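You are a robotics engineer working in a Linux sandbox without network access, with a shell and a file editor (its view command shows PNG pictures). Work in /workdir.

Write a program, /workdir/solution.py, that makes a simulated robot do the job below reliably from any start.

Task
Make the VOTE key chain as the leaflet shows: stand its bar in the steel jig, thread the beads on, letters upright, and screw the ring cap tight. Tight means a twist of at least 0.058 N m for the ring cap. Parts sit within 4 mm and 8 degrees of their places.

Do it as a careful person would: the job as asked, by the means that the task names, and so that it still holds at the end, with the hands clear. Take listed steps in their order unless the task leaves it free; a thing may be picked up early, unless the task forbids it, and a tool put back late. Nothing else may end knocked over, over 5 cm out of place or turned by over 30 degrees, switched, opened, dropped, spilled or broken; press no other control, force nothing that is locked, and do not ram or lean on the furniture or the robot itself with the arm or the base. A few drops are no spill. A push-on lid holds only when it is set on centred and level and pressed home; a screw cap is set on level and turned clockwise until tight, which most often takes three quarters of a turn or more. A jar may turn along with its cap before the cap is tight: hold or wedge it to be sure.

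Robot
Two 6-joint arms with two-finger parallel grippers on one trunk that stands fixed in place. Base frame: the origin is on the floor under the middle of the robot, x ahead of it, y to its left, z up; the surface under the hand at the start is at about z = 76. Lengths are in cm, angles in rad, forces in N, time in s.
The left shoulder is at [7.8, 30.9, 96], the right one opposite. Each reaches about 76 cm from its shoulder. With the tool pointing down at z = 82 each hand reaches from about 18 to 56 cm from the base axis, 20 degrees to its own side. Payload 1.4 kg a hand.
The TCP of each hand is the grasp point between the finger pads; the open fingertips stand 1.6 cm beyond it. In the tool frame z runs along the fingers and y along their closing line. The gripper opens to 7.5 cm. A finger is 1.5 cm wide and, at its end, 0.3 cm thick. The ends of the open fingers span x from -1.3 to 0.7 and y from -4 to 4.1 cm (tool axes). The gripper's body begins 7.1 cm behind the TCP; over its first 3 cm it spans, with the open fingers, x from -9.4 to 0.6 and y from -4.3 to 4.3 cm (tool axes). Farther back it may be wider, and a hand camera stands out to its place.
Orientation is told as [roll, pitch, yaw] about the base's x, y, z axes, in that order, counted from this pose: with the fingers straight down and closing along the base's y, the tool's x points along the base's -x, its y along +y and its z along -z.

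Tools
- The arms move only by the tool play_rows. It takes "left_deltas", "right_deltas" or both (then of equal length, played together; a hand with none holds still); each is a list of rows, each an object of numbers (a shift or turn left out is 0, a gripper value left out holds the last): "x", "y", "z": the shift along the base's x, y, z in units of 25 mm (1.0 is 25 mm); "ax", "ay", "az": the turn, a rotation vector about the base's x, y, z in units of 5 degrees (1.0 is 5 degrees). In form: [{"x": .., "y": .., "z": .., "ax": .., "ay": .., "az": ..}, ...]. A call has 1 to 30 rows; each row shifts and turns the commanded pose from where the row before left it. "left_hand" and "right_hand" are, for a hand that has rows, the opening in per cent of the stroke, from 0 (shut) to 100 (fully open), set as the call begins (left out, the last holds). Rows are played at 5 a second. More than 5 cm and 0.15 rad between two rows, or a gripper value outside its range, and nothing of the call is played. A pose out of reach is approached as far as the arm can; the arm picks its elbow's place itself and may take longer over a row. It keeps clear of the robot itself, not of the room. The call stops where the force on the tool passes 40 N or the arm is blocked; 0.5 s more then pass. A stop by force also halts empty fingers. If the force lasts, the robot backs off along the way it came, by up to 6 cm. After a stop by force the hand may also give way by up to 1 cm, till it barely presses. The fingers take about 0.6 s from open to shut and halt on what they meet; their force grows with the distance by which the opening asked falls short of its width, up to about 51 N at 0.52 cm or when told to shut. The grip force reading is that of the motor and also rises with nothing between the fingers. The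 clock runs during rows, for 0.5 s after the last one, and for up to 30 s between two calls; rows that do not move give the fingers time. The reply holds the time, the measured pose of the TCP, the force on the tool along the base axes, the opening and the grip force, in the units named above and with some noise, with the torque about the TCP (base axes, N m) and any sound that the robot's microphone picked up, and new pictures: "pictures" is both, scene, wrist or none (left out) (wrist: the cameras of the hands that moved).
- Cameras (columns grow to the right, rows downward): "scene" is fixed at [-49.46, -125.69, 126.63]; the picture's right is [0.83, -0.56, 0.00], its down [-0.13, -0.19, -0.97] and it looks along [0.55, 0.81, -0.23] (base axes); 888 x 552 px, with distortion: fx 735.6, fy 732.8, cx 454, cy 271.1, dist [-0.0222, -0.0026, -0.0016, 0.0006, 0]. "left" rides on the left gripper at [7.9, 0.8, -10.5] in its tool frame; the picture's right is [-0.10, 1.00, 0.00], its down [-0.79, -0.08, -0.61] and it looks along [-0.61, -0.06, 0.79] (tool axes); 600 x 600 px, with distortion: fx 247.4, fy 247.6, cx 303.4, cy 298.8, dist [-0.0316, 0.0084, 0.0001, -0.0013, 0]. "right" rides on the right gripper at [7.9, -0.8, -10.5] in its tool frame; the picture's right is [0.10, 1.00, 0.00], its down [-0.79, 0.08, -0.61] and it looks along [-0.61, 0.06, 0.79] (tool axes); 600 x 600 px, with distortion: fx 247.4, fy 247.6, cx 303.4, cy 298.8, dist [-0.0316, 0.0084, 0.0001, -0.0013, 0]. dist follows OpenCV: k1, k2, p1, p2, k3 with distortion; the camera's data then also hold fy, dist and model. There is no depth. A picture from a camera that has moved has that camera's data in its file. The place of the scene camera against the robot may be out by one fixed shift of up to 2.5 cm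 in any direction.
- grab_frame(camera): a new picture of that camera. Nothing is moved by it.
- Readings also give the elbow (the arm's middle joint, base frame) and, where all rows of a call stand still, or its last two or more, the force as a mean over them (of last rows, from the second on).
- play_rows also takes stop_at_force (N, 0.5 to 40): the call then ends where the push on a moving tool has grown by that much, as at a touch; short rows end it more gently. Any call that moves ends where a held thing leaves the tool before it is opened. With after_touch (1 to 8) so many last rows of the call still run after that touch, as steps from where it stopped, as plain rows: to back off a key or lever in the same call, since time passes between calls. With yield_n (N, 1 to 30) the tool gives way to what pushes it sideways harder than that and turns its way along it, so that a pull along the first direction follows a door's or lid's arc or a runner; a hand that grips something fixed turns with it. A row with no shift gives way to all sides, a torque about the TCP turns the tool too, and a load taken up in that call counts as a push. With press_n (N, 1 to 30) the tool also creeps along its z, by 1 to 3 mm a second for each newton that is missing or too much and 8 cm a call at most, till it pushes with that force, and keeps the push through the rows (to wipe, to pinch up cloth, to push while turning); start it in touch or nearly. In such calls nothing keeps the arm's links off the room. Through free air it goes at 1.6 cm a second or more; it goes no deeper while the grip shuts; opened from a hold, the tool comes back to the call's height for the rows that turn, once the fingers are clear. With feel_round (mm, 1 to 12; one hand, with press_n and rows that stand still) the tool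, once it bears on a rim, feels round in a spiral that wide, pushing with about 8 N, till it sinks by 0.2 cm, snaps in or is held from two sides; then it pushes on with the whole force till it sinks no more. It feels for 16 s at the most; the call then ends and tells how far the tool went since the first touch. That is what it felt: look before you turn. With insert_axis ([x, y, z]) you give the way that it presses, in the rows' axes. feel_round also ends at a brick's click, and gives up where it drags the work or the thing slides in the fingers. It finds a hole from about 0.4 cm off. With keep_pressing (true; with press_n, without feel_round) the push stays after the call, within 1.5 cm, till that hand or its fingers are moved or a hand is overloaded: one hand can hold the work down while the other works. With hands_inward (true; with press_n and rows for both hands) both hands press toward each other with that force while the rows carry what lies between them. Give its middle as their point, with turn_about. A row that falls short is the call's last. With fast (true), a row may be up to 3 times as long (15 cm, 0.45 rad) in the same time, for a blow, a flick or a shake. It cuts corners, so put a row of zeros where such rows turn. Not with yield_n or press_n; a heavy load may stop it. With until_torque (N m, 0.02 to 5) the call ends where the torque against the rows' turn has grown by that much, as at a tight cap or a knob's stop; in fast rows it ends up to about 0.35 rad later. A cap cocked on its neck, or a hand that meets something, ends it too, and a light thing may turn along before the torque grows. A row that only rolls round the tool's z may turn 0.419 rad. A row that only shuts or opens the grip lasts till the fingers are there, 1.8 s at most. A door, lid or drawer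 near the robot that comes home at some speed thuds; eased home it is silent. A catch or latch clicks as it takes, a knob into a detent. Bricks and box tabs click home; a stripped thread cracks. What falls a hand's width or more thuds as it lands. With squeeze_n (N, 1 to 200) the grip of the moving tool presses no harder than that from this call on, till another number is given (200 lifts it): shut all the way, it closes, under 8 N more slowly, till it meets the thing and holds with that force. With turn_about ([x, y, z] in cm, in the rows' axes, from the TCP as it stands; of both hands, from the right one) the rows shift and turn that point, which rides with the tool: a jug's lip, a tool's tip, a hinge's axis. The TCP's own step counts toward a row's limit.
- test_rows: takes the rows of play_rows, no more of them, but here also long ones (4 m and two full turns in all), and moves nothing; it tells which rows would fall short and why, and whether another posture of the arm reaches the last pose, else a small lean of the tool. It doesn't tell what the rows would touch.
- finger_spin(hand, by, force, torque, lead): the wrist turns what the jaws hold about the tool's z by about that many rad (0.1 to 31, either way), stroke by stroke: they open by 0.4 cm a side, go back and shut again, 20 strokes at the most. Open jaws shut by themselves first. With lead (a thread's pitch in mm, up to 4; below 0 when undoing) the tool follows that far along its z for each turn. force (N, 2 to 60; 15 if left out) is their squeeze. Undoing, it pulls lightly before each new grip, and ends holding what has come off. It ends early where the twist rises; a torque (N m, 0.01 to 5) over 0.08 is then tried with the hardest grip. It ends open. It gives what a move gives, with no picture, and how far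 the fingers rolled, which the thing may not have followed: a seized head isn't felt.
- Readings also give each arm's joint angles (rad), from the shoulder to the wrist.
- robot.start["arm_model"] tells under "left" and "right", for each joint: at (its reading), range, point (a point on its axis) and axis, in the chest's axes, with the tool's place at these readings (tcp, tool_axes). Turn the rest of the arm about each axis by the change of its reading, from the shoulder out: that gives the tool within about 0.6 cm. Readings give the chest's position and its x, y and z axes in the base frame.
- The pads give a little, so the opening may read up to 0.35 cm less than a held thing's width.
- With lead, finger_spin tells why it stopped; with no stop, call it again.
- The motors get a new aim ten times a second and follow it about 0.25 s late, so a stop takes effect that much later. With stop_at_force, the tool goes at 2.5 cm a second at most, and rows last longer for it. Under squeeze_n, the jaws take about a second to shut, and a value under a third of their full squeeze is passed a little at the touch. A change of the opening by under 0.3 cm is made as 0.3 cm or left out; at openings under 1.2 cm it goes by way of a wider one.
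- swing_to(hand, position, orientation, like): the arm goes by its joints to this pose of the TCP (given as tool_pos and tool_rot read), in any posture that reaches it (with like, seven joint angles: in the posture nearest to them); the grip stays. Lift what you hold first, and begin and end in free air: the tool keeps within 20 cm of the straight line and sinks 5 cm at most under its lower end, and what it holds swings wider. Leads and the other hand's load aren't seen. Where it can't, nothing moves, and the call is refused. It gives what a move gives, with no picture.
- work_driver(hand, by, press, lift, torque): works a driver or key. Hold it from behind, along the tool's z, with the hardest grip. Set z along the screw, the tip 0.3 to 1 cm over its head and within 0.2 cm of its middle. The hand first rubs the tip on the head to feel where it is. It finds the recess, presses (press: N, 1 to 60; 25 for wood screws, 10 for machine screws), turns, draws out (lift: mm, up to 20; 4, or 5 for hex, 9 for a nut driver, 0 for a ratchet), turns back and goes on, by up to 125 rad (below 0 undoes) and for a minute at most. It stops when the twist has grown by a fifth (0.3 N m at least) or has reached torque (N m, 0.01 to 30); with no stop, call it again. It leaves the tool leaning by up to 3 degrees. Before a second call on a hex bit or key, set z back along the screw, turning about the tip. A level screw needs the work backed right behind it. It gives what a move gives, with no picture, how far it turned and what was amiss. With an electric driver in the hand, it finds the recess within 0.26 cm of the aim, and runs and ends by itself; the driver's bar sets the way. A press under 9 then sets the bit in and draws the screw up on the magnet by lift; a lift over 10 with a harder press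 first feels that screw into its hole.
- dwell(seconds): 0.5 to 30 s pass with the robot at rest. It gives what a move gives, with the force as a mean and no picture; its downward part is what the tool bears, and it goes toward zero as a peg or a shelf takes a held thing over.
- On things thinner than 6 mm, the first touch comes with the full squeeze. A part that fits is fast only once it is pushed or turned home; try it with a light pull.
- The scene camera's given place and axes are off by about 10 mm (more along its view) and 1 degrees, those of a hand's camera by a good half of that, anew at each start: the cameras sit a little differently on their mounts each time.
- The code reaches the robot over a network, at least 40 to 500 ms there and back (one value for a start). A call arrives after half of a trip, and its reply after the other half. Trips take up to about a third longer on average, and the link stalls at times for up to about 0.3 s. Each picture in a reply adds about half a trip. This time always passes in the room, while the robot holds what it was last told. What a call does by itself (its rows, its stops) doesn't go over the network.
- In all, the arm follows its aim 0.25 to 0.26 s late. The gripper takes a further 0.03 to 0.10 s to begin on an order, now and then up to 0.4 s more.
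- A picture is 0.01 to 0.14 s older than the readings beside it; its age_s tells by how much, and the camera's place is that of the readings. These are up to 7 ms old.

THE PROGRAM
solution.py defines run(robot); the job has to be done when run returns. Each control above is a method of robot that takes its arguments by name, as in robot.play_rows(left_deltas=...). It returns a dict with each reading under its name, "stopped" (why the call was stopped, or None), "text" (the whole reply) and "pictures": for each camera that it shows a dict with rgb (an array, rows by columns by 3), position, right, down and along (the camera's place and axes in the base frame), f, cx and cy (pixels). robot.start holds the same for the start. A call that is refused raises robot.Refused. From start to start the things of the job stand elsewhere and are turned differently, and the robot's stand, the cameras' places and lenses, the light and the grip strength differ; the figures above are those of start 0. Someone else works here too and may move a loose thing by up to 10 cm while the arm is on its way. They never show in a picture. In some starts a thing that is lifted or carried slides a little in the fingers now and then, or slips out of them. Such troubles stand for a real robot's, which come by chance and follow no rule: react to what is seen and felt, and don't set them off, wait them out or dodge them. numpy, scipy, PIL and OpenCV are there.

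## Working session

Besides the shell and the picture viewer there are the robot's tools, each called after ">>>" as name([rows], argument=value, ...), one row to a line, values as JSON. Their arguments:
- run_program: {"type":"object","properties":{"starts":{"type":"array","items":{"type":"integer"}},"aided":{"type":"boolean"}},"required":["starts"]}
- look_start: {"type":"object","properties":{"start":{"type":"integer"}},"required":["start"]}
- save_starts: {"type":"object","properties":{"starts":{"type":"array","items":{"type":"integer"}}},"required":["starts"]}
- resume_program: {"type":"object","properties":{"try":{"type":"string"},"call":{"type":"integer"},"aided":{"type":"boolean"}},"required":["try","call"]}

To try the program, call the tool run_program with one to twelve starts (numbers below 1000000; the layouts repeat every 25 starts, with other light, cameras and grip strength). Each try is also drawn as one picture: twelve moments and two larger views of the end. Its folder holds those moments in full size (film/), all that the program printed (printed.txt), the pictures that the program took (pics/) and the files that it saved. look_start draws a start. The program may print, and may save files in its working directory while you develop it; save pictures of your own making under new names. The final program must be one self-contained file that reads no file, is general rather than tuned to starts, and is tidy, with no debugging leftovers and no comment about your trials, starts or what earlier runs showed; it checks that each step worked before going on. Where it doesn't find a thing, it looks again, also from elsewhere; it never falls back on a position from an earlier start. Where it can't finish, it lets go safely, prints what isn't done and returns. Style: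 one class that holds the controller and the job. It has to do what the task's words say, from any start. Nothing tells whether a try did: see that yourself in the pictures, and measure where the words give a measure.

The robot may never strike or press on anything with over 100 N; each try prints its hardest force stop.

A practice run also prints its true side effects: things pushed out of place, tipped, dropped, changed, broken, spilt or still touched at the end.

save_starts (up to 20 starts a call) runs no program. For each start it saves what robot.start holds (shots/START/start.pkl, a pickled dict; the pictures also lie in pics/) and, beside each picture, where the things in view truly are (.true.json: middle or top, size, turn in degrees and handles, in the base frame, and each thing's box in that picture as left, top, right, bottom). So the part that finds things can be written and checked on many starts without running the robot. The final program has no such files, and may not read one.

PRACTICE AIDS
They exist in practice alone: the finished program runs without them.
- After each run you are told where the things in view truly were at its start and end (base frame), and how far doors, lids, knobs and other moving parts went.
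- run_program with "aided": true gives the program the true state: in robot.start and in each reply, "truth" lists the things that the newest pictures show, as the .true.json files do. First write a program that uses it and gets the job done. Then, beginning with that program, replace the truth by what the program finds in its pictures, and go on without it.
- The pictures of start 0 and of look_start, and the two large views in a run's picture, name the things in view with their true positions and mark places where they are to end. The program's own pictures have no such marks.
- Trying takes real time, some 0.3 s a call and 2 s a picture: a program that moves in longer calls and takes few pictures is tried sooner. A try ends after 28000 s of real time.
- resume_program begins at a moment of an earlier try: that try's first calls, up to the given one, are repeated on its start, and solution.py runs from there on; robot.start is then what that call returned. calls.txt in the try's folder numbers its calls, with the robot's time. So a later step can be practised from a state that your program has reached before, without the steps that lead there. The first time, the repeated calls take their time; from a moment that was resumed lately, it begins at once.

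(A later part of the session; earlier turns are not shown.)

```bash
cd /workdir/dev; cat p1.py p2.py
```

```text
"""Assembles the VOTE key chain: bar into the jig, six beads on, ring cap screwed tight.

Lengths are in cm and angles in rad. A pose is a 4 x 4 matrix in the base frame.
"""
import functools
import itertools
from types import SimpleNamespace as Record

import cv2
import numpy as np
from scipy import ndimage, stats
from scipy.spatial import distance
from scipy.spatial.transform import Rotation

HANDS = ("right", "left")
OTHER = {"right": "left", "left": "right"}
SIDE = {"right": -1.0, "left": 1.0}
UP = np.array([0.0, 0.0, 1.0])
DOWN = np.diag([-1.0, 1.0, -1.0])
rad = np.radians
norm = np.linalg.norm

# The arms: link lengths, the wrist's centre in the tool frame and the joints' ranges.
UPPER_ARM, FOREARM, FOREARM_BEND, WRIST_LINK, SHOULDER_OUT = 26.4, 25.225, 0.2402, 7.4, 2.0
WRIST = np.array([-4.42, 0.0, -16.63])
JOINT_LOW = np.array([-1.7, -1.536, 0.42, -1.536, -1.536, -2.059])
JOINT_HIGH = np.array([1.7, 2.059, 3.054, 1.536, 1.536, 2.059])
# How far an arm's errors may go: six joint offsets, and its camera's turn and shift.
ARM_ERROR = np.r_[rad([1.2, 0.7, 0.6, 2.0, 1.5, 2.5]), rad([0.5] * 3), [0.6] * 3]
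ARM_NOISE = np.r_[rad([0.1] * 3), [0.06] * 3]
# A finger in the tool frame: z, its back edge's x, its front edge's x and its thickness there.
FINGER = np.array([[1.6, -0.45, 0.55, 0.3], [1.0, -0.85, 0.8, 0.4], [0.0, -1.6, 0.85, 0.55], [-1.3, -2.5, 0.95, 0.85],
                   [-4.8, -5.2, 1.25, 2.5], [-6.2, -9.4, 1.3, 2.5]])
STROKE, HOVER, SQUEEZE = 7.5, 4.5, 25.0
BEADS = ["first round", "E", "T", "O", "V", "last round"]
TABLE = 76.0
BENCH, TILE = ((28.0, -42.0), (68.0, 42.0)), 5.2
# Where the right and the left hand look from at first: x, y, z, and yaw and pitch in degrees.
SCAN = [((36, -30, 97, 0, 20), (34, 30, 97, 0, 20)), ((43, -24, 95, 60, 10), (42, 22, 95, -65, 12)),
        ((41, -32, 94, -20, 3), (41, 4, 95, -20, 25)), ((41, -16, 94, 5, 8), (40, 16, 94, -10, 5)),
        ((41, -2, 95, 20, 22), (41, 30, 94, 25, 3)), ((39, 8, 95, 70, 30), (33, 40, 95, -35, 40)),
        ((34, -20, 95, -25, 40), (38, 20, 96, 35, 35))]


# ---------------------------------------------------------------- geometry

def rot(vector):
    return cv2.Rodrigues(np.asarray(vector, float))[0]


def rotvec(R):
    return Rotation.from_matrix(R).as_rotvec()


def rx(angle):
    return rot([angle, 0.0, 0.0])


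def ry(angle):
    return rot([0.0, angle, 0.0])


def rz(angle):
    return rot([0.0, 0.0, angle])


def pose(R=None, p=(0.0, 0.0, 0.0)):
    T = np.eye(4)
    if R is not None:
        T[:3, :3] = R
    T[:3, 3] = p
    return T


def inv(T):
    return pose(T[:3, :3].T, -T[:3, :3].T @ T[:3, 3])


def apply(T, points):
    return np.asarray(points, float) @ T[:3, :3].T + T[:3, 3]


def unit(v):
    return v / (norm(v, axis=-1, keepdims=True) + 1e-12)


def shifted(T, by):
    return pose(T[:3, :3], T[:3, 3] + by)


def nudged(T, step):
    """T turned about its own origin by step[:3] and shifted by step[3:]."""
    return pose(rot(step[:3]) @ T[:3, :3], T[:3, 3] + step[3:])


def between(A, B):
    """The step that nudges A onto B."""
    return np.r_[rotvec(B[:3, :3] @ A[:3, :3].T), B[:3, 3] - A[:3, 3]]


def aim(yaw, pitch):
    """The tool's axes, leaning by pitch from straight down with its fingers toward yaw."""
    return rz(yaw) @ ry(-pitch) @ DOWN


def wrap(angle, period=2 * np.pi):
    return (angle + period / 2) % period - period / 2


def heading(v):
    return np.arctan2(v[1], v[0])


def angle_between(a, b):
    return np.arccos(np.clip(unit(a) @ unit(b), -1.0, 1.0))


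def turn_onto(a, b):
    """The smallest rotation that takes direction a to direction b."""
    return rot(unit(np.cross(a, b)) * angle_between(a, b))


# ---------------------------------------------------------------- the arms

def shoulder(hand):
    return np.array([6.0, 30.0 * SIDE[hand], 96.0])


def joints_for(T, hand):
    """The joint angles that put the tool at T, or None beyond the arm's length."""
    wrist = apply(T, WRIST) - shoulder(hand)
    swing = heading(wrist)
    M = rz(-swing) @ T[:3, :3] @ DOWN
    slope = np.pi + np.arctan2(M[0, 2], M[2, 2])
    out = np.hypot(wrist[0], wrist[1]) - SHOULDER_OUT - WRIST_LINK * np.sin(slope)
    up = wrist[2] - WRIST_LINK * np.cos(slope)
    cosine = (out ** 2 + up ** 2 - UPPER_ARM ** 2 - FOREARM ** 2) / (2 * UPPER_ARM * FOREARM)
    if abs(cosine) > 1:
        return None
    bend = np.arccos(cosine)
    lift = np.arctan2(out, up) - np.arctan2(FOREARM * np.sin(bend), UPPER_ARM + FOREARM * cosine)
    elbow = bend + FOREARM_BEND
    return np.array([swing, lift, elbow, slope - lift - elbow,
                     np.arcsin(np.clip(-M[1, 2], -1, 1)), -np.arctan2(M[1, 0], M[1, 1])])


def arm_chain(q, hand):
    """The shoulder, elbow, forearm's end and wrist centre, and the tool's pose, at these joint angles."""
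    Z = rz(q[0])
    slopes = np.array([np.pi / 2, q[1], q[1] + q[2] - FOREARM_BEND, q[1] + q[2] + q[3]])
    lengths = np.array([SHOULDER_OUT, UPPER_ARM, FOREARM, WRIST_LINK])
    links = np.c_[lengths * np.sin(slopes), np.zeros(4), lengths * np.cos(slopes)]
    points = shoulder(hand) + np.cumsum(links, axis=0) @ Z.T
    R = Z @ ry(slopes[3] - np.pi) @ rx(q[4]) @ rz(-q[5]) @ DOWN
    return points, pose(R, points[3] - R @ WRIST)


def joint_margin(T, hand):
    """How far the nearest joint is from its end with the tool at T; negative out of reach."""
    q = joints_for(T, hand)
    return -1.0 if q is None else min((q - JOINT_LOW).min(), (JOINT_HIGH - q).min())


def joint_error(q, hand, error):
    """What the joints truly stand beyond their readings: their offsets, and their sag under the arm's weight."""
    (root, elbow, forearm, wrist), T = arm_chain(q, hand)
    palm, slope = apply(T, [-4.4, 0.0, -11.0]), q[1] + q[2] + q[3]
    out, side = np.array([np.cos(q[0]), np.sin(q[0]), 0.0]), np.array([-np.sin(q[0]), np.cos(q[0]), 0.0])
    shoulder_sag = 0.0033 * (elbow - root) + 0.0015 * (forearm - root) + 0.0022 * (wrist - root) + 0.0026 * (palm - root)
    pitch_sag = 0.028 * (palm - forearm) + 0.024 * (wrist - forearm)
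    side_sag = 0.056 * (palm - wrist) @ side * np.cos(slope)
    return error[:6] + rad([0.0, shoulder_sag @ out, 0.0, pitch_sag @ out, side_sag, 0.0])


def reading_pose(reply, hand):
    return pose(Rotation.from_euler("xyz", reply[hand + "_tool_rot"]).as_matrix() @ DOWN, reply[hand + "_tool_pos"])


# ---------------------------------------------------------------- cameras

def camera_pose(picture):
    u, _, v = np.linalg.svd(np.array([picture["right"], picture["down"], picture["along"]], float).T)
    return pose(u @ v, picture["position"])


def lens_of(picture):
    K = np.array([[picture["f"], 0, picture["cx"]], [0, picture.get("fy", picture["f"]), picture["cy"]], [0, 0, 1.0]])
    return K, np.array(picture.get("dist", np.zeros(5)), float)


def to_pixels(view, local):
    """Pixels of points given in the camera's frame; points behind it land far outside the picture."""
    K, (k1, k2, p1, p2, _) = view.lens
    depth = np.maximum(local[..., 2], 1e-3)
    x, y = np.clip(local[..., 0] / depth, -3, 3), np.clip(local[..., 1] / depth, -3, 3)
    r2 = x * x + y * y
    radial = 1 + r2 * (k1 + k2 * r2)
    u = x * radial + 2 * p1 * x * y + p2 * (r2 + 2 * x * x)
    v = y * radial + 2 * p2 * x * y + p1 * (r2 + 2 * y * y)
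    return np.stack([K[0, 0] * u + K[0, 2], K[1, 1] * v + K[1, 2]], axis=-1)


def project(view, points):
    return to_pixels(view, (np.asarray(points, float) - view.T[:3, 3]) @ view.T[:3, :3])


def rays(view, pixels):
    """Unit rays through pixels, in the camera's frame."""
    flat = cv2.undistortPoints(np.asarray(pixels, float).reshape(-1, 1, 2), *view.lens)[:, 0]
    return unit(np.c_[flat, np.ones(len(flat))])


def sample(image, pixels):
    """The image's values at any array of pixels, read between them; 0 outside."""
    flat = pixels.reshape(-1, 2).astype(np.float32)
    count = len(flat)
    flat = np.pad(flat, ((0, -count % 256), (0, 0))).reshape(-1, 256, 2)
    values = cv2.remap(image, flat, None, cv2.INTER_LINEAR)
    return values.reshape((-1,) + image.shape[2:])[:count].reshape(pixels.shape[:-1] + image.shape[2:])


def find_features(view):
    sift = cv2.SIFT_create(1300, contrastThreshold=0.015, enable_precise_upscale=True)
    grey = cv2.cvtColor(view.rgb, cv2.COLOR_RGB2GRAY)
    points, descriptors = sift.detectAndCompute(grey, cv2.erode(np.uint8(view.clear > 0.5), np.ones((19, 19))))
    if len(points) < 8:
        return None
    return rays(view, [k.pt for k in points]), np.sqrt(descriptors / descriptors.sum(1, keepdims=True))


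def match_features(a, b):
    """The rays of the features that two views share, or None where they share too few."""
    if a.features is None or b.features is None or norm(a.T[:3, 3] - b.T[:3, 3]) < 1.5:
        return None
    alike = a.features[1] @ b.features[1].T
    rows, best, back = np.arange(len(alike)), alike.argmax(1), alike.argmax(0)
    first = alike[rows, best]
    alike[rows, best] = 0
    good = (back[best] == rows) & (1 - first < 0.6 * (1 - alike.max(1)))
    return (a.features[0][good], b.features[0][best[good]]) if good.sum() >= 12 else None


def epipolar(Ta, Tb, rays_a, rays_b):
    """By how many pixels paired rays miss each other, and how nudging either camera changes that."""
    a, b, base = rays_a @ Ta[:3, :3].T, rays_b @ Tb[:3, :3].T, Tb[:3, 3] - Ta[:3, 3]
    normal, ta, bt = np.cross(a, b), np.cross(base, a), np.cross(b, base)
    scale = np.sqrt((ta ** 2).sum(1) + (bt ** 2).sum(1) + 1e-4)[:, None]
    miss = (normal @ base)[:, None] / scale
    by_shift = (normal - miss * (np.cross(a, ta) + np.cross(bt, b)) / scale) / scale
    return 250 * miss[:, 0], 250 * np.hstack([np.cross(a, bt) / scale, -by_shift, np.cross(b, ta) / scale, by_shift])


def robust_normal(miss, slope, spread):
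    """Normal equations that discount misses well over spread."""
    weight = 1 / (1 + (miss / spread) ** 2) ** 2 / (2 * spread) ** 2
    return slope.T @ (slope * weight[:, None]), slope.T @ (weight * miss)


def expected_camera(view, error):
    """Where an arm with these errors holds the camera of a view."""
    tool = arm_chain(view.q + joint_error(view.q, view.hand, error), view.hand)[1]
    return tool @ nudged(view.mount, error[6:])


def adjust(views, pairs, errors, spreads):
    """Bundle adjustment: refines the views' poses and both arms' errors, in place."""
    count, size = len(views), len(ARM_ERROR)
    start = {hand: 6 * count + size * k for k, hand in enumerate(HANDS)}
    slopes = []
    for view in views:
        expected = expected_camera(view, errors[view.hand])
        tried = [between(expected, expected_camera(view, errors[view.hand] + 1e-4 * e)) / 1e-4 for e in np.eye(size)]
        slopes.append(np.hstack([np.eye(6), -np.array(tried).T]))
    for spread in spreads:
        H, g = np.zeros((6 * count + 2 * size,) * 2), np.zeros(6 * count + 2 * size)
        for i, j, rays_i, rays_j in pairs:
            block, pull = robust_normal(*epipolar(views[i].T, views[j].T, rays_i, rays_j), spread)
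            at = np.r_[6 * i:6 * i + 6, 6 * j:6 * j + 6]
            H[np.ix_(at, at)] += block
            g[at] += pull
        for i, (view, J) in enumerate(zip(views, slopes)):
            at = np.r_[6 * i:6 * i + 6, start[view.hand]:start[view.hand] + size]
            H[np.ix_(at, at)] += J.T @ (J / ARM_NOISE[:, None] ** 2)
            g[at] += J.T @ (between(expected_camera(view, errors[view.hand]), view.T) / ARM_NOISE ** 2)
        for hand in HANDS:
            at = np.arange(start[hand], start[hand] + size)
            H[at, at] += ARM_ERROR ** -2
            g[at] += errors[hand] / ARM_ERROR ** 2
        step = -np.linalg.solve(H, g)
        for i, view in enumerate(views):
            view.T = nudged(view.T, step[6 * i:6 * i + 6])
        for hand in HANDS:
            errors[hand] = errors[hand] + step[start[hand]:start[hand] + size]

# ---------------------------------------------------------------- the parts
# A bead's frame lies in its middle with z up its hole, the bar's and the cap's under their feet with the ring in
# the xz plane, and the board's and the jig's in the middle of their tops with x along them.

CUBE, BALL, BALL_HALF, BORE, SINK = 0.85, 0.9, 0.7, 0.26, 0.06
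BOARD, JIG, SOCKET, SOCKET_DEPTH = (25.0, 10.0, 0.8), (8.0, 6.0, 2.2), 0.66, 1.4
LEAFLET, LEAFLET_LEAN, BLOCK, BLOCK_AT = (42.0, 30.4), rad(18), (3.3, 3.3, 1.2), (-9.8, -2.6, 0.0)
PEGS = [(x, y, 0.0) for x in (9.8, 3.4, -3.0) for y in (-2.6, 2.6)] + [(-9.8, 2.6, 0.0)]
FOOT, BAR_LENGTH, SHAFT = (1.2, 1.2, 2.4), 12.8, 0.2
BARREL, BARREL_LENGTH, DOME, RING, RING_HEIGHT, WIRE = 0.64, 1.1, 0.92, 1.35, 2.8, 0.13
# Boxes (middle, size) that cover each kind of part.
SOLIDS = {"cube": [((0, 0, 0), (1.7, 1.7, 1.7))], "round": [((0, 0, 0), (1.6, 1.6, 1.5))],
          "jig": [((0, 0, -JIG[2] / 2), JIG)],
          "bar": [((0, 0, FOOT[2] / 2), FOOT), ((0, 0, BAR_LENGTH / 2), (0.5, 0.5, BAR_LENGTH))],
          "cap": [((0, 0, 0.7), (1.3, 1.3, 1.4)), ((0, 0, RING_HEIGHT), (3.0, 0.25, 3.0))]}
# The letters' outlines, anticlockwise, and whether they are lighter (1) or darker (-1) than their beads.
OVAL = np.array([(np.cos(a), np.sin(a)) for a in np.arange(12) * np.pi / 6])
LETTERS = {
    "T": (1, [[(-.15, -.6), (.15, -.6), (.15, .26), (.5, .26), (.5, .6), (-.5, .6), (-.5, .26), (-.15, .26)]]),
    "V": (1, [[(-.15, -.6), (.15, -.6), (.56, .6), (.26, .6), (0, -.23), (-.26, .6), (-.56, .6)]]),
    "E": (-1, [[(-.38, -.55), (.4, -.55), (.4, -.33), (-.13, -.33), (-.13, -.11), (.33, -.11), (.33, .11),
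                (-.13, .11), (-.13, .33), (.4, .33), (.4, .55), (-.38, .55)]]),
    "O": (-1, [OVAL * 0.58, OVAL[::-1] * 0.35])}


def kind_of(name):
    return "cube" if name in LETTERS else name.split()[-1]


def corners_of(name):
    signs = np.array(list(itertools.product((-0.5, 0.5), (-0.5, 0.5), np.linspace(-0.5, 0.5, 5))))
    return np.vstack([signs * size + centre for centre, size in SOLIDS[kind_of(name)]])


# A model is a function of the eye's place in the part's frame. It gives the edges seen from there, as rows of
# point, direction, weight of "lighter on its left" and weight of "an edge either way".

def edge(a, b, gap, light=0.0, plain=1.0):
    a, b = np.asarray(a, float), np.asarray(b, float)
    count = max(1, round(norm(b - a) / gap))
    along = (np.arange(count)[:, None] + 0.5) / count
    return np.hstack([a + along * (b - a), np.tile(np.r_[(b - a) / count, light, plain], (count, 1))])


def outline(points, gap, light=0.0, plain=1.0):
    return np.vstack([edge(a, b, gap, light, plain) for a, b in zip(points, np.roll(points, -1, axis=0))])


def circle(centre, axis, radius, count, light=0.0, plain=1.0):
    """A circle, anticlockwise as seen from where axis points."""
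    axis = unit(np.asarray(axis, float))
    u = unit(np.cross(axis, [0.31, 0.83, 0.47]))
    v = np.cross(axis, u)
    angles = np.arange(count)[:, None] * 2 * np.pi / count
    spokes, ways = np.cos(angles) * u + np.sin(angles) * v, np.cos(angles) * v - np.sin(angles) * u
    return np.hstack([centre + radius * spokes, ways * radius * 2 * np.pi / count, np.tile([light, plain], (count, 1))])


def box_edges(eye, centre, size, gap, rim=(0.0, 1.0), brim=(0.0, 0.4), rounding=0.0):
    """A box's edges, with one pair of weights for its outline and one for edges between two faces in view."""
    half, centre, rows = np.array(size) / 2, np.array(centre, float), []
    for k, (i, j) in enumerate(((1, 2), (2, 0), (0, 1))):
        for si, sj in itertools.product((-1, 1), repeat=2):
            seen = int(si * (eye[i] - centre[i]) > half[i]) + int(sj * (eye[j] - centre[j]) > half[j])
            if seen:
                middle, way = centre.copy(), np.eye(3)[k] * (half[k] - 2 * rounding)
                middle[[i, j]] += si * (half[i] - 0.3 * rounding), sj * (half[j] - 0.3 * rounding)
                inside = centre + (seen == 2) * half[2] * UP
                way *= 1 if np.cross(way, inside - middle) @ (eye - middle) > 0 else -1
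                weights = rim if seen == 1 else (0.0, brim[1]) if k == 2 else brim
                rows.append(edge(middle - way, middle + way, gap, *weights))
    return rows


def rod_edges(eye, low, high, radius, gap):
    """The two sides of a round rod on the z axis."""
    side = radius * unit(np.cross(UP, eye))
    return [edge(s * side + low * UP, s * side + high * UP, gap) for s in (-1, 1)]


@functools.cache
def cube_faces(letter):
    """Each face's normal and the edges of what is on it."""
    light, loops = LETTERS[letter]
    faces = [(s * UP, circle(s * (CUBE - SINK) * UP, s * UP, BORE, 10, -1.5, 0.0)) for s in (-1, 1)]
    for k in range(4):
        R = rz(k * np.pi / 2)
        strokes = [outline(np.c_[np.full(len(loop), CUBE), loop] @ R.T, 0.2, light, 0.0) for loop in loops]
        faces.append((R[:, 0], np.vstack(strokes)))
    return faces


def blank_model(eye):
    return np.vstack(box_edges(eye, (0, 0, 0), [2 * CUBE] * 3, 0.28, rounding=0.13))


def cube_model(letter, eye):
    faces = [rows for normal, rows in cube_faces(letter) if normal @ unit(eye - CUBE * normal) > 0.2]
    return np.vstack(faces + [blank_model(eye)])


def lump_model(eye):
    return circle(np.zeros(3), eye, 0.93, 20)


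def round_model(eye):
    rim = circle(np.zeros(3), eye, BALL, 32)
    rows = [rim[np.abs(rim[:, 2]) < BALL_HALF]]
    for s in (-1, 1):
        flat = circle(s * BALL_HALF * UP, s * UP, np.sqrt(BALL ** 2 - BALL_HALF ** 2), 16)
        rows.append(flat[(flat[:, :2] @ eye[:2] + flat[:, 2] * eye[2]) * np.sign(s * eye[2]) < 0])
        if s * unit(eye)[2] > 0.25:
            rows.append(circle(s * (BALL_HALF - SINK) * UP, s * UP, BORE, 12, -2.0, 0.0))
    return np.vstack(rows)


def cap_model(eye):
    wire = circle(RING_HEIGHT * UP, (0, 1, 0), RING, 28)
    wire = wire[wire[:, 2] > RING_HEIGHT - RING + 0.1]
    rows = rod_edges(eye, 0.05, BARREL_LENGTH, BARREL, 0.25)
    for s in (-1, 1):
        side = wire.copy()
        side[:, :3] += s * WIRE * unit(np.cross(wire[:, 3:6], eye - wire[:, :3]))
        side[:, 7] = 0.7
        rows.append(side)
    rim, dome = circle(np.zeros(3), UP, BARREL - 0.02, 16), circle(DOME * UP, eye - DOME * UP, BARREL, 16)
    rows += [rim if eye[2] < 0 else rim[rim[:, :2] @ eye[:2] > 0], dome[dome[:, 2] > DOME + 0.05]]
    if unit(eye)[2] < -0.25:
        rows.append(circle(0.05 * UP, -UP, 0.22, 8, -1.0, 0.0))
    return np.vstack(rows)


def bar_model(hidden, eye, covered=FOOT[2]):
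    """The bar with its foot hidden up to that height, and its shaft up to covered."""
    rows = rod_edges(eye, covered + 0.2, BAR_LENGTH - 0.15, SHAFT, 0.4)
    tip = circle((BAR_LENGTH - SHAFT) * UP, eye - BAR_LENGTH * UP, SHAFT, 12, 0.0, 2.0)
    rows.append(tip[tip[:, 2] > BAR_LENGTH - SHAFT])
    if hidden < FOOT[2]:
        size = (FOOT[0], FOOT[1], FOOT[2] - hidden)
        rows += box_edges(eye, (0, 0, (hidden + FOOT[2]) / 2), size, 0.2, (-0.9, 0.1), (0.0, 0.1), 0.04)
    return np.vstack(rows)


def jig_model(eye, empty=True):
    rows = box_edges(eye, (0, 0, -JIG[2] / 2), JIG, 0.5, brim=(0.0, 1.0), rounding=0.12)
    rows = [part for part in rows if part[:, 2].max() > -0.2]
    square = SOCKET * np.array([(1, 1, 0), (-1, 1, 0), (-1, -1, 0), (1, -1, 0)])
    return np.vstack(rows + [outline(square, 0.25, -1.5, 0.5)] * empty)


def board_model(eye):
    return np.vstack(box_edges(eye, (0, 0, -BOARD[2] / 2), BOARD, 0.6, (-0.5, 0.5), (1.0, 0.0), 0.1))


def block_model(eye):
    return np.vstack(box_edges(eye, BLOCK_AT + BLOCK[2] / 2 * UP, BLOCK, 0.4, brim=(0.0, 1.0), rounding=0.12))


def leaflet_model(eye):
    """The sheet and its dark picture, in a frame on its foot with x toward its back."""
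    half, height = LEAFLET[0] / 2, LEAFLET[1]
    sheet = [(0, half, 0.4), (0, -half, 0.4), (0, -half, height), (0, half, height)]
    picture = [(0, -5.45, 1.7), (0, -14.55, 1.7), (0, -14.55, 8.4), (0, -5.45, 8.4)]
    return np.vstack([outline(sheet, 1.5, 0.0, 0.3), outline(picture, 0.6, -1.0, 0.0)])


def model_of(name):
    if name in LETTERS:
        return functools.partial(cube_model, name)
    return {"round": round_model, "cap": cap_model, "jig": jig_model, "bar": functools.partial(bar_model, 0.0)}[kind_of(name)]


# ---------------------------------------------------------------- fitting models to pictures

LOOSE, SLIDING = (0.5, 0.5, 0.5, 0.8, 0.8, 0.8), (0.0, 0.0, 0.3, 0.8, 0.8, 0.0)


def close_up(view, centre, reach, blur):
    """A view's surroundings of centre, squarely seen, as a field of edge directions blurred by blur."""
    eye = view.T[:3, 3]
    far = norm(centre - eye)
    pixel = far / view.lens[0][0, 0]
    step = max(blur / 1.5, pixel / 1.6)
    z = unit(centre - eye)
    x = unit(np.cross(view.T[:3, 1], z))
    y = np.cross(z, x)
    grid = np.arange(-int(reach / step), int(reach / step) + 1) * step
    pixels = project(view, centre + grid[None, :, None] * x + grid[:, None, None] * y).astype(np.float32)
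    source = view.rgb if step < 1.2 * pixel else cv2.GaussianBlur(view.rgb, (0, 0), 0.5 * step / pixel)
    image = cv2.remap(source, pixels, None, cv2.INTER_CUBIC).astype(np.float32)
    clear = cv2.remap(view.clear, pixels, None, cv2.INTER_NEAREST)
    clear = cv2.erode(clear, np.ones((3, 3), np.uint8))
    if clear.mean() < 0.15:
        return None
    soft = max(0.45 * blur, 0.45 * pixel)
    image /= image[clear > 0].mean() + 10
    spread = np.hypot(soft, pixel) / step
    image = cv2.GaussianBlur(image, (0, 0), soft / step) - cv2.GaussianBlur(image, (0, 0), 2.3 * spread)
    gx, gy = (cv2.Sobel(image, cv2.CV_32F, *order, scale=0.31 * spread) for order in ((1, 0), (0, 1)))
    xx, yy, xy = (cv2.transform(a * b, np.full((1, 3), 1 / 3)) for a, b in ((gx, gx), (gy, gy), (gx, gy)))
    strength = np.sqrt(xx + yy) + 1e-6
    lx, ly = (cv2.transform(g, np.array([[0.3, 0.5, 0.2]])) for g in (gx, gy))
    plain, signed = clear / (strength * (strength + 0.12)), clear / (np.hypot(lx, ly) + 0.2)
    field = cv2.merge([(xx - yy) * plain, 2 * xy * plain, lx * signed, ly * signed])
    if blur > pixel:
        field = cv2.GaussianBlur(field, (0, 0), 0.6 * blur / step)
    return Record(field=field, clear=clear, eye=eye, axes=np.array([x, y, z]), focal=far / step,
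                  middle=(len(grid) - 1) / 2, weight=1 / (far + 5))


def agreement(model, patches, T, Rs, ps):
    """How well the model agrees with the close-ups, from about -1 to 1, at each of many poses near T."""
    total, mass = np.zeros(len(ps)), 1e-9
    for patch in patches:
        rows = model(apply(inv(T), patch.eye))
        local = (apply(T, rows[:, :3]) - patch.eye) @ patch.axes.T
        way = rows[:, 3:6] @ (patch.axes @ T[:3, :3]).T
        flat = way[:, :2] - way[:, 2:] * local[:, :2] / local[:, 2:]
        length = norm(flat, axis=1) + 1e-9
        nx, ny = flat[:, 1] / length, -flat[:, 0] / length
        mix = np.c_[rows[:, 7] * (nx * nx - ny * ny), rows[:, 7] * 2 * nx * ny, rows[:, 6] * nx, rows[:, 6] * ny]
        spots = np.float32(rows[:, :3]) @ np.float32(patch.axes @ Rs).transpose(0, 2, 1)
        spots += np.float32((ps - patch.eye) @ patch.axes.T)[:, None]
        pixels = spots[..., :2] * (np.float32(patch.focal) / spots[..., 2:]) + np.float32(patch.middle)
        values = cv2.remap(patch.field, pixels, None, cv2.INTER_LINEAR)
        total += patch.weight * (values.reshape(len(ps), -1) @ np.float32(mix * length[:, None]).ravel())
        seen = sample(patch.clear, local[:, :2] * patch.focal / local[:, 2:] + patch.middle)
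        mass += patch.weight * (length * (np.abs(rows[:, 6]) + rows[:, 7])) @ (0.15 + 0.85 * seen)
    return total / mass


def close_ups(views, centre, reach, blur):
    return [patch for view in views if (patch := close_up(view, centre, reach, blur))]


def fit(model, views, T, sway=LOOSE, axes=np.eye(3), blurs=(0.2, 0.1, 0.05), pivot=None, trust=0.012):
    """The model's pose near T and its agreement there.

    sway tells how far the pose may well be from T: turns about these axes through the pivot, and shifts along them.
    """
    points = model(apply(inv(T), views[0].T[:3, 3]))[:, :3]
    middle = (points.min(0) + points.max(0)) / 2
    pivot = middle if pivot is None else np.asarray(pivot, float)
    size, basis = norm(points - middle, axis=1).max(), np.kron(np.eye(2), axes) * sway
    random, mean, weights = np.random.default_rng(0), np.zeros(6), np.log(16.5 / np.arange(1, 17))
    weights /= weights.sum()

    def poses(tries):
        steps = np.atleast_2d(tries) @ basis.T
        Rs = Rotation.from_rotvec(steps[:, :3]).as_matrix() @ T[:3, :3]
        return Rs, apply(T, pivot) + steps[:, 3:] - Rs @ pivot

    found, patches = T, []
    for blur in blurs:
        patches = close_ups(views, apply(found, middle), 1.15 * size + 4 * blur + 0.3, blur)
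        cover = np.diag(np.minimum(1.0, np.repeat([0.9 * blur / size, 0.8 * blur], 3) / (np.array(sway) + 1e-9)) ** 2)
        for _ in range(9 if blur == blurs[-1] else 6):
            steps = random.standard_normal((32, 6)) @ np.linalg.cholesky(cover + 1e-10 * np.eye(6)).T
            steps = np.vstack([steps, -steps])
            doubt = trust * np.log1p(((mean + steps) ** 2).sum(1) / 3)
            best = steps[np.argsort(doubt - agreement(model, patches, found, *poses(mean + steps)))[:len(weights)]]
            mean, cover = mean + weights @ best, 0.35 * cover + 0.65 * (best.T * weights) @ best
            found = pose(*(part[0] for part in poses(mean)))
    return found, agreement(model, patches, found, *poses(mean))[0]


def best_of(model, views, centre, turns, shifts, blur, keep, pivot=(0, 0, 0), reach=3.0):
    """The few best poses that have one of these rotations and the pivot at one of these shifts from centre."""
    patches, found = close_ups(views, centre, reach, blur), []
    for R in turns:
        T = pose(R, centre - R @ pivot)
        scores = agreement(model, patches, T, np.broadcast_to(R, (len(shifts), 3, 3)), T[:3, 3] + shifts)
        found.append((scores.max(), shifted(T, shifts[scores.argmax()])))
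    return [T for _, T in sorted(found, key=lambda pair: -pair[0])[:keep]]


def grid_of(reach, step, heights=(0.0,)):
    line = np.arange(-reach, reach + 1e-6, step)
    return np.array(list(itertools.product(line, line, heights)))


def views_of(views, centre, count, reach=1.0):
    """The nearest views that show centre unhidden, from sides as different as there are."""
    ring = centre + reach * np.vstack([np.zeros(3), np.eye(3)[:2], -np.eye(3)[:2]])
    options = [view for view in views if sample(view.clear, project(view, ring)).mean() > 0.7]
    chosen = []
    while options and len(chosen) < count:
        def cost(view):
            sight = view.T[:3, 3] - centre
            apart = min([angle_between(sight, other.T[:3, 3] - centre) for other in chosen] + [0.5])
            return np.log(norm(sight)) - apart + 2 * max(0.0, 0.45 - unit(sight)[2])
        chosen.append(options.pop(int(np.argmin([cost(view) for view in options]))))
    return chosen


def plan_view(views, low, high, height, step, share=0.5):
    """The plane at this height from above (rows along x), white balanced, and the place of each of its pixels."""
    xs, ys = np.arange(low[0], high[0], step), np.arange(low[1], high[1], step)
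    places = np.stack(np.broadcast_arrays(xs[:, None], ys[None, :], height), axis=-1)
    layers, merits = [], []
    for view in views:
        pixels = project(view, places).astype(np.float32)
        sight = view.T[:3, 3] - places
        far = norm(sight, axis=-1)
        merit = cv2.remap(view.clear, pixels, None, cv2.INTER_NEAREST) * (sight[..., 2] / far) ** 3 / far ** 2
        layers.append(cv2.remap(view.rgb, pixels, None, cv2.INTER_LINEAR) / white_of(view))
        merits.append(np.float32(merit))
    merits = np.array(merits)
    merits = np.where(merits >= share * merits.max(0), merits, 0) + 1e-12
    return sum(layer * merit[..., None] for layer, merit in zip(layers, merits)) / merits.sum(0)[..., None], places


def white_of(view):
    """The colour that the bench and the leaflet have in a view."""
    colours = view.rgb[::6, ::6][view.clear[::6, ::6] > 0].astype(np.float32)
    light = colours.min(1)
    return np.median(colours[light >= np.percentile(light, 70)], axis=0)
```

```bash
cd /workdir/dev; cat p2b.py p3.py
```

```text
# ---------------------------------------------------------------- finding things on the bench

CUBE_SIDES = np.array([np.eye(3), rx(np.pi)] + [rz(k * np.pi / 2) @ rx(np.pi / 2) for k in range(4)])


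def blobs(mask, places):
    """The places (x, y) of each patch of a mask, the largest first."""
    labels, count = ndimage.label(mask)
    return sorted((places[labels == k + 1][:, :2] for k in range(count)), key=len, reverse=True)


def rectangle(points):
    """The middle, length, breadth and heading of the smallest rectangle round points."""
    middle, (a, b), angle = cv2.minAreaRect(np.float32(points))
    return np.array(middle), max(a, b), min(a, b), rad(angle) + (np.pi / 2 if b > a else 0.0)


def opened(mask, size):
    return cv2.morphologyEx(np.uint8(mask), cv2.MORPH_OPEN, np.ones((size, size), np.uint8))


def find_board(views):
    """The pose of the wooden board, or None."""
    top = TABLE + BOARD[2]
    image, places = plan_view(views, *BENCH, top, 0.2)
    wood = (image[..., 0] - image[..., 2]) / (image.sum(-1) + 0.1) > 0.1
    for patch in blobs(opened(wood, 9), places):
        middle, length, breadth, yaw = rectangle(patch)
        if abs(length - BOARD[0]) < 3 and abs(breadth - BOARD[1]) < 2.5:
            T = pose(rz(yaw), [*middle, top])
            T = fit(board_model, views_of(views, T[:3, 3], 10, 4.0), T, blurs=(0.8, 0.5, 0.3, 0.15, 0.1))[0]
            ends = [T, T @ pose(rz(np.pi))]
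            blocks = [fit(block_model, views_of(views, apply(end, BLOCK_AT), 6), end, (0, 0, 0, 0.1, 0.1, 0.1))[1]
                      for end in ends]
            return ends[int(np.argmax(blocks))]
    return None


def find_table(views):
    """A frame on the table's front edge with x away from the robot, and rows (x, y, how far it is bare all round)."""
    image, places = plan_view(views, *BENCH, TABLE, 0.25)
    light, tint = image.mean(-1), (image[..., 0] - image[..., 2]) / (image.sum(-1) + 0.1)
    labels, _ = ndimage.label(opened((light > 0.6) & (np.abs(tint) < 0.06), 5))
    bare = (labels > 0) & (np.bincount(labels.ravel())[labels] > 2400)
    front = places[bare.argmax(0), np.arange(bare.shape[1])][bare.any(0)]
    slope, start = stats.siegelslopes(front[:, 0], front[:, 1])
    room = 0.25 * ndimage.distance_transform_edt(np.pad(bare, 1))[1:-1, 1:-1]
    return pose(rz(-np.arctan(slope)), [start, 0.0, TABLE]), np.c_[places[::4, ::4, :2].reshape(-1, 2), room[::4, ::4].ravel()]


def triangulate(views, pairs):
    """The places of matched features that were seen from clearly different directions."""
    places = []
    for i, j, rays_i, rays_j in pairs:
        A, B = views[i].T, views[j].T
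        a, b, base = rays_i @ A[:3, :3].T, rays_j @ B[:3, :3].T, B[:3, 3] - A[:3, 3]
        cosine = (a * b).sum(1)
        along = (a @ base - cosine * (b @ base)) / (1 - cosine ** 2 + 1e-9)
        good = (np.abs(epipolar(A, B, rays_i, rays_j)[0]) < 0.8) & (cosine < np.cos(rad(10))) & (along > 3)
        places.append((A[:3, 3] + a * along[:, None])[good])
    return np.vstack(places)


def find_plane(points, normal, within, width):
    """The unit normal, near the given one, and the points of the plane that holds most of the points."""
    random, best = np.random.default_rng(0), points[:0]
    for a, b, c in points[random.integers(len(points), size=(600, 3))]:
        tried = unit(np.cross(b - a, c - a))
        if abs(tried @ normal) > np.cos(within):
            best = max(best, points[np.abs((points - a) @ tried) < width], key=len)
    if len(best) < 20:
        return None, best
    for _ in range(3):
        middle = best.mean(0)
        found = np.linalg.eigh(np.cov(best.T))[1][:, 0]
        best = points[np.abs((points - middle) @ found) < width]
    return found * np.sign(found @ normal), best


def find_leaflet(views, points, board):
    """The pose of the leaflet that stands behind the board, or None."""
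    behind = points - board[:3, 3]
    behind = points[(behind[:, 0] > 0) & (behind[:, 0] < 30) & (behind[:, 2] > 1) & (behind[:, 2] < 32)]
    normal, sheet = find_plane(behind, ry(LEAFLET_LEAN)[:, 0], 0.4, 0.25) if len(behind) > 20 else (None, None)
    if normal is None:
        return None
    R = rz(heading(normal)) @ ry(LEAFLET_LEAN)
    foot = sheet.mean(0) - R[:, 2] * (sheet[:, 2].mean() - TABLE) / R[2, 2]
    middle = np.array([0.0, 0.0, 10.0])
    seen = views_of(views, foot + R @ middle, 8, 4.0)
    shifts = np.outer(np.arange(-16, 16, 0.3), R[:, 1])
    T = best_of(leaflet_model, seen, foot + R @ middle, [R], shifts, 0.5, 1, middle, 38.0)[0]
    return fit(leaflet_model, seen, T, SLIDING, blurs=(0.4, 0.2))[0]


def sweep(model, views, tiles, turns, heights, blur, size):
    """Poses on square tiles of the bench where a thing of this size seems to be, the likeliest first."""
    shifts, found = grid_of(TILE / 2, blur, heights), []
    for centre in tiles:
        patches = close_ups(views_of(views, centre, 6), centre, 0.8 * TILE + size, blur)
        for R in turns if len(patches) > 1 else ():
            scores = agreement(model, patches, pose(R, centre), np.broadcast_to(R, (len(shifts), 3, 3)), centre + shifts)
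            found += [(scores[k], pose(R, centre + shifts[k])) for k in np.argsort(-scores)[:150] if scores[k] > 0.1]
    poses = []
    for _, T in sorted(found, key=lambda pair: -pair[0]):
        if all(np.hypot(*(T[:2, 3] - other[:2, 3])) > 1.3 * size for other in poses):
            poses.append(T)
    return poses


def best_fit(model, views, options, **how):
    return max((fit(model, views, T, **how) for T in options), key=lambda found: found[1], default=(None, -1.0))


def find_jig(views, tiles, empty=True):
    model, turns = functools.partial(jig_model, empty=empty), [rz(a) for a in rad(np.arange(0, 180, 15))]
    options = sweep(model, views, tiles, turns, (TABLE + JIG[2] - tiles[0][2],), 0.5, 5.0)[:3]
    fits = [fit(model, views_of(views, T[:3, 3], 7, 2.0), T, SLIDING, blurs=(0.4, 0.2, 0.1, 0.06)) for T in options]
    return max(fits, key=lambda found: found[1], default=(None, -1.0))


def colour_at(views, centre):
    """The white-balanced colour of a bead's body at centre."""
    colours = []
    for view in views:
        spots = [circle(centre, view.T[:3, 3] - centre, radius, 16)[:, :3] for radius in (0.4, 0.65)]
        colours.append(sample(view.rgb, project(view, np.vstack(spots))) / white_of(view))
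    return np.vstack(colours)


def kinds_for(colours):
    """The kinds of part that may show these colours."""
    red, green, blue = (colours / (colours.sum(1, keepdims=True) + 0.05)).T
    if np.mean((red > 0.5) & (green < 0.26)) > 0.25:
        return ["T"]
    if np.mean(blue > 0.43) > 0.25:
        return ["V"]
    if np.mean(colours.max(1) < 0.22) > 0.45:
        return ["bar", "O", "E"]
    return ["E"] if np.mean(blue < 0.16) > 0.4 else ["round", "O", "cap", "E"]


def search(name, views, centre):
    """The pose of a part that lies, stands or leans with its body near centre, and how well it fits."""
    model, kind = model_of(name), kind_of(name)
    near, close = grid_of(0.4, 0.2, (-0.4, 0.0, 0.4)), grid_of(0.1, 0.1, (-0.1, 0.0, 0.1))
    if kind == "cube":
        leans = [np.eye(3)] + [rz(a) @ rx(rad(25)) @ rz(-a) for a in rad(np.arange(0, 360, 60))]
        turns = [lean @ rz(a) for lean in leans for a in rad(np.arange(0, 90, 15))]
        blanks = [fit(blank_model, views, T, blurs=(0.15,))[0] for T in best_of(blank_model, views, centre, turns, near, 0.2, 3)]
        options = [T for blank in blanks
                   for T in best_of(model, views, blank[:3, 3], blank[:3, :3] @ CUBE_SIDES, close, 0.12, 2)]
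        return best_fit(model, views, options)
    if kind == "round":
        turns = [np.eye(3)] + [rz(a) @ rx(rad(tilt)) for tilt, step in ((25, 60), (50, 30), (78, 18))
                               for a in rad(np.arange(0, 360, step))]
        options = best_of(model, views, centre, turns, grid_of(0.5, 0.1), 0.12, 4)
        return best_fit(model, views, options, sway=(0.5, 0.5, 0.5, 0.3, 0.3, 0.07), blurs=(0.12, 0.06))
    if kind == "cap":
        turns = [rz(a) @ rx(rad(tilt)) @ rz(rad(roll)) for a in rad(np.arange(0, 360, 15))
                 for tilt, roll in ((0, 0), (80, 0), (98, 0), (113, 0), (95, -25), (95, 25))]
        options = [T for body in (0.7, RING_HEIGHT)
                   for T in best_of(model, views, centre, turns, near * 1.5, 0.22, 3, body * UP, 5.0)]
        return best_fit(model, views, options)
    turns = [rz(a) for a in rad(np.arange(0, 90, 15))] + [rz(a) @ rx(np.pi / 2 + 0.04) for a in rad(np.arange(0, 360, 6))]
    model = functools.partial(bar_model, BLOCK[2])
    options = [T for body in (1.0, 1.8) for T in best_of(model, views, centre, turns, near, 0.25, 2, body * UP, 13.0)]
    return best_fit(model, views, options)


def squared_up(name, T):
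    """T without its tilt, where the part rests nearly flat on one of its faces."""
    axes = T[:3, :3].T if kind_of(name) == "cube" else T[None, :3, 2]
    axis = axes[np.abs(axes[:, 2]).argmax()]
    axis = axis * np.sign(axis[2])
    within = {"cube": 10, "round": 14}.get(kind_of(name), 5)
    return pose(turn_onto(axis, UP) @ T[:3, :3], T[:3, 3]) if angle_between(axis, UP) < rad(within) else T

# ---------------------------------------------------------------- room for the hand

def finger_section(z):
    """A finger's back edge, front edge and thickness at the tool's z."""
    return [np.interp(-z, -FINGER[:, 0], FINGER[:, k]) for k in (1, 2, 3)]


@functools.cache
def hand_shape(hand):
    """Balls (x, y, z, radius, finger) that cover a hand; finger is -1 or 1 for those that ride on one."""
    balls = []
    for z in np.r_[1.6:-0.5:-0.3, -1.0:-6.3:-0.65]:
        back, front, thick = finger_section(z)
        gap = 0.3 if z > -0.9 else 0.7
        for x in np.linspace(back, front, int((front - back) / gap) + 2):
            for y in np.linspace(0, thick, int(thick / 0.9) + 2):
                balls += [(x, side * y, z, 0.0, side) for side in (-1, 1)]
    balls += [(x, y, z, 1.0, 0) for x in np.linspace(-8.8, 0.6, 9) for y in np.linspace(-3.8, 3.8, 7)
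              for z in (-7.1, -9.4)]
    balls += [(-4.4, 0.0, z, 3.6, 0) for z in (-11.5, -13.5, -15.5)]
    balls += [(x, 0.8 * SIDE[hand], -11.5, 0.9, 0) for x in np.arange(0.0, 7.0)]
    balls += [(8.3, 0.8 * SIDE[hand], -11.0, 2.4, 0)]
    return np.array(balls)


def hand_balls(hand, T, width):
    """The centres and radii of balls that cover the hand at T and its forearm."""
    shape = hand_shape(hand)
    centres = apply(T, shape[:, :3] + np.outer(shape[:, 4], [0.0, width / 2, 0.0]))
    q = joints_for(T, hand)
    if q is None:
        return centres, shape[:, 3]
    chain = arm_chain(q, hand)[0]
    arm = np.vstack([np.linspace(chain[1], chain[2], 7), np.linspace(chain[2], chain[3], 3)])
    return np.vstack([centres, arm]), np.r_[shape[:, 3], [4.0] * 7, [4.8] * 3]


def box(T, centre, size):
    return T @ pose(p=centre), np.array(size, float) / 2


def clearance(centres, radii, boxes):
    """The least gap between balls and boxes."""
    least = np.inf
    for T, half in boxes:
        over = np.abs((centres - T[:3, 3]) @ T[:3, :3]) - half
        worst = over.max(1)
        near = worst - radii < least
        if near.any():
            gaps = norm(np.maximum(over[near], 0), axis=1) + (np.minimum(worst, 0) - radii)[near]
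            least = min(least, gaps.min())
    return least


def hand_mask(lens, eye, width, size):
    """1 where a camera, at eye in a gripper's tool frame, sees past that gripper."""
    camera, mask = Record(lens=lens, T=eye), np.ones(size, np.uint8)
    solids = [list(itertools.product((-9.4, 1.3), (-4.9, 4.9), (-6.2, -11.0))),
              list(itertools.product((-7.0, -1.5), (-3.2, 3.2), (-9.0, -15.0)))]
    for side in (-1, 1):
        sections = [list(itertools.product((back, front), (side * width / 2, side * (width / 2 + thick)), (z,)))
                    for z, back, front, thick in np.vstack([FINGER, [-7.6, *FINGER[-1, 1:]]])]
        solids += [a + b for a, b in zip(sections, sections[1:])]
    for corners in solids:
        if apply(inv(eye), corners)[:, 2].min() > 0.5:
            cv2.fillConvexPoly(mask, cv2.convexHull(np.int32(np.round(project(camera, corners)))), 0)
    return cv2.erode(mask, np.ones((3, 3), np.uint8))


# ---------------------------------------------------------------- ways to hold and to rest the parts

PITCHES, YAWS = rad(np.arange(-180, 180, 7.5)), rad(np.arange(0, 360, 15))


def grasp(key, R, point, inside, width, spare=1.2, cost=0.0):
    """A hold with the tool's axes R and the part's point at inside in the tool frame.

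    Holds that the part's symmetry makes alike have the same key.
    """
    return Record(key=key, T=pose(R, point - R @ inside), point=np.array(point, float), width=width,
                  opening=width + spare, cost=cost)


def clears_ring(option):
    """Whether fingers that hold the cap like this keep off its ring."""
    x, y, z = apply(inv(option.T), circle(RING_HEIGHT * UP, (0, 1, 0), RING, 40)[:, :3]).T
    back, front, _ = finger_section(z)
    return np.max([back - x, x - front, z - FINGER[0, 0], option.width / 2 - np.abs(y)], axis=0).min() > WIRE + 0.08


@functools.cache
def grasps_for(kind):
    found, centre = [], np.zeros(3)
    for k, pitch in enumerate(PITCHES):
        if kind == "cube":
            for depth, spare, cost in ((1.15, 1.2, 0.0), (1.15, 0.6, 0.5), (1.55, 0.8, 0.8), (1.85, 0.6, 1.5)):
                how = (centre, (0.1, 0.0, depth), 2 * CUBE, spare, cost)
                found += [grasp(("letters", k), aim(yaw, pitch), *how) for yaw in YAWS[::6]]
                found += [grasp(("holes", s, k % 12), rx(s * np.pi / 2) @ aim(0.0, pitch), *how) for s in (-1, 1)]
        elif kind == "round":
            for spare, cost in ((1.2, 0.0), (0.6, 0.5)):
                found += [grasp(("waist", k), aim(yaw, pitch), centre, (0.15, 0.0, 1.15), 2 * BALL, spare, cost)
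                          for yaw in YAWS]
        elif kind == "bar":
            found += [grasp(("shaft", k, j % 6), aim(yaw, pitch), 7.0 * UP, (0.0, 0.0, 0.5), 2 * SHAFT, 1.6)
                      for j, yaw in enumerate(YAWS)]
        else:
            for depth, cost in ((1.0, 0.0), (1.3, 0.7)):
                found += [grasp(("ring", k), aim(yaw, pitch), RING_HEIGHT * UP, (0.1, 0.0, depth), 2 * (RING + WIRE), 1.0, cost)
                          for yaw in YAWS[6::12]]
            for spare, cost in ((1.2, 0.0), (0.7, 0.5)):
                barrel = [grasp(("barrel", k, j % 12), aim(yaw, pitch), 0.6 * UP, (0.1, 0.0, 1.2), 2 * BARREL, spare, cost)
                          for j, yaw in enumerate(YAWS) if rad(50) < abs(pitch) < rad(130)]
                found += filter(clears_ring, barrel)
            if abs(pitch) < rad(31):
                found += [grasp(("flat", k), aim(yaw, pitch), RING_HEIGHT * UP, (0.0, 0.0, 0.8), 2 * WIRE, 1.6)
                          for yaw in YAWS[::12]]
    return found


def rests_for(kind):
    """The poses in which a part may be put down, over the origin."""
    if kind == "cube":
        return [pose(rz(yaw) @ side, CUBE * UP) for side in CUBE_SIDES for yaw in YAWS[:6]]
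    if kind == "round":
        return [pose(side, BALL_HALF * UP) for side in CUBE_SIDES[:2]]
    if kind == "bar":
        return [pose(rz(yaw)) @ pose(rx(np.pi / 2), (0.0, 5.0, FOOT[0] / 2)) for yaw in YAWS]
    lying = [pose(rz(yaw)) @ pose(rx(rad(97)), (0.0, 2.0, 0.78)) for yaw in YAWS]
    return lying + [pose(rz(yaw)) for yaw in YAWS[:12]]
```

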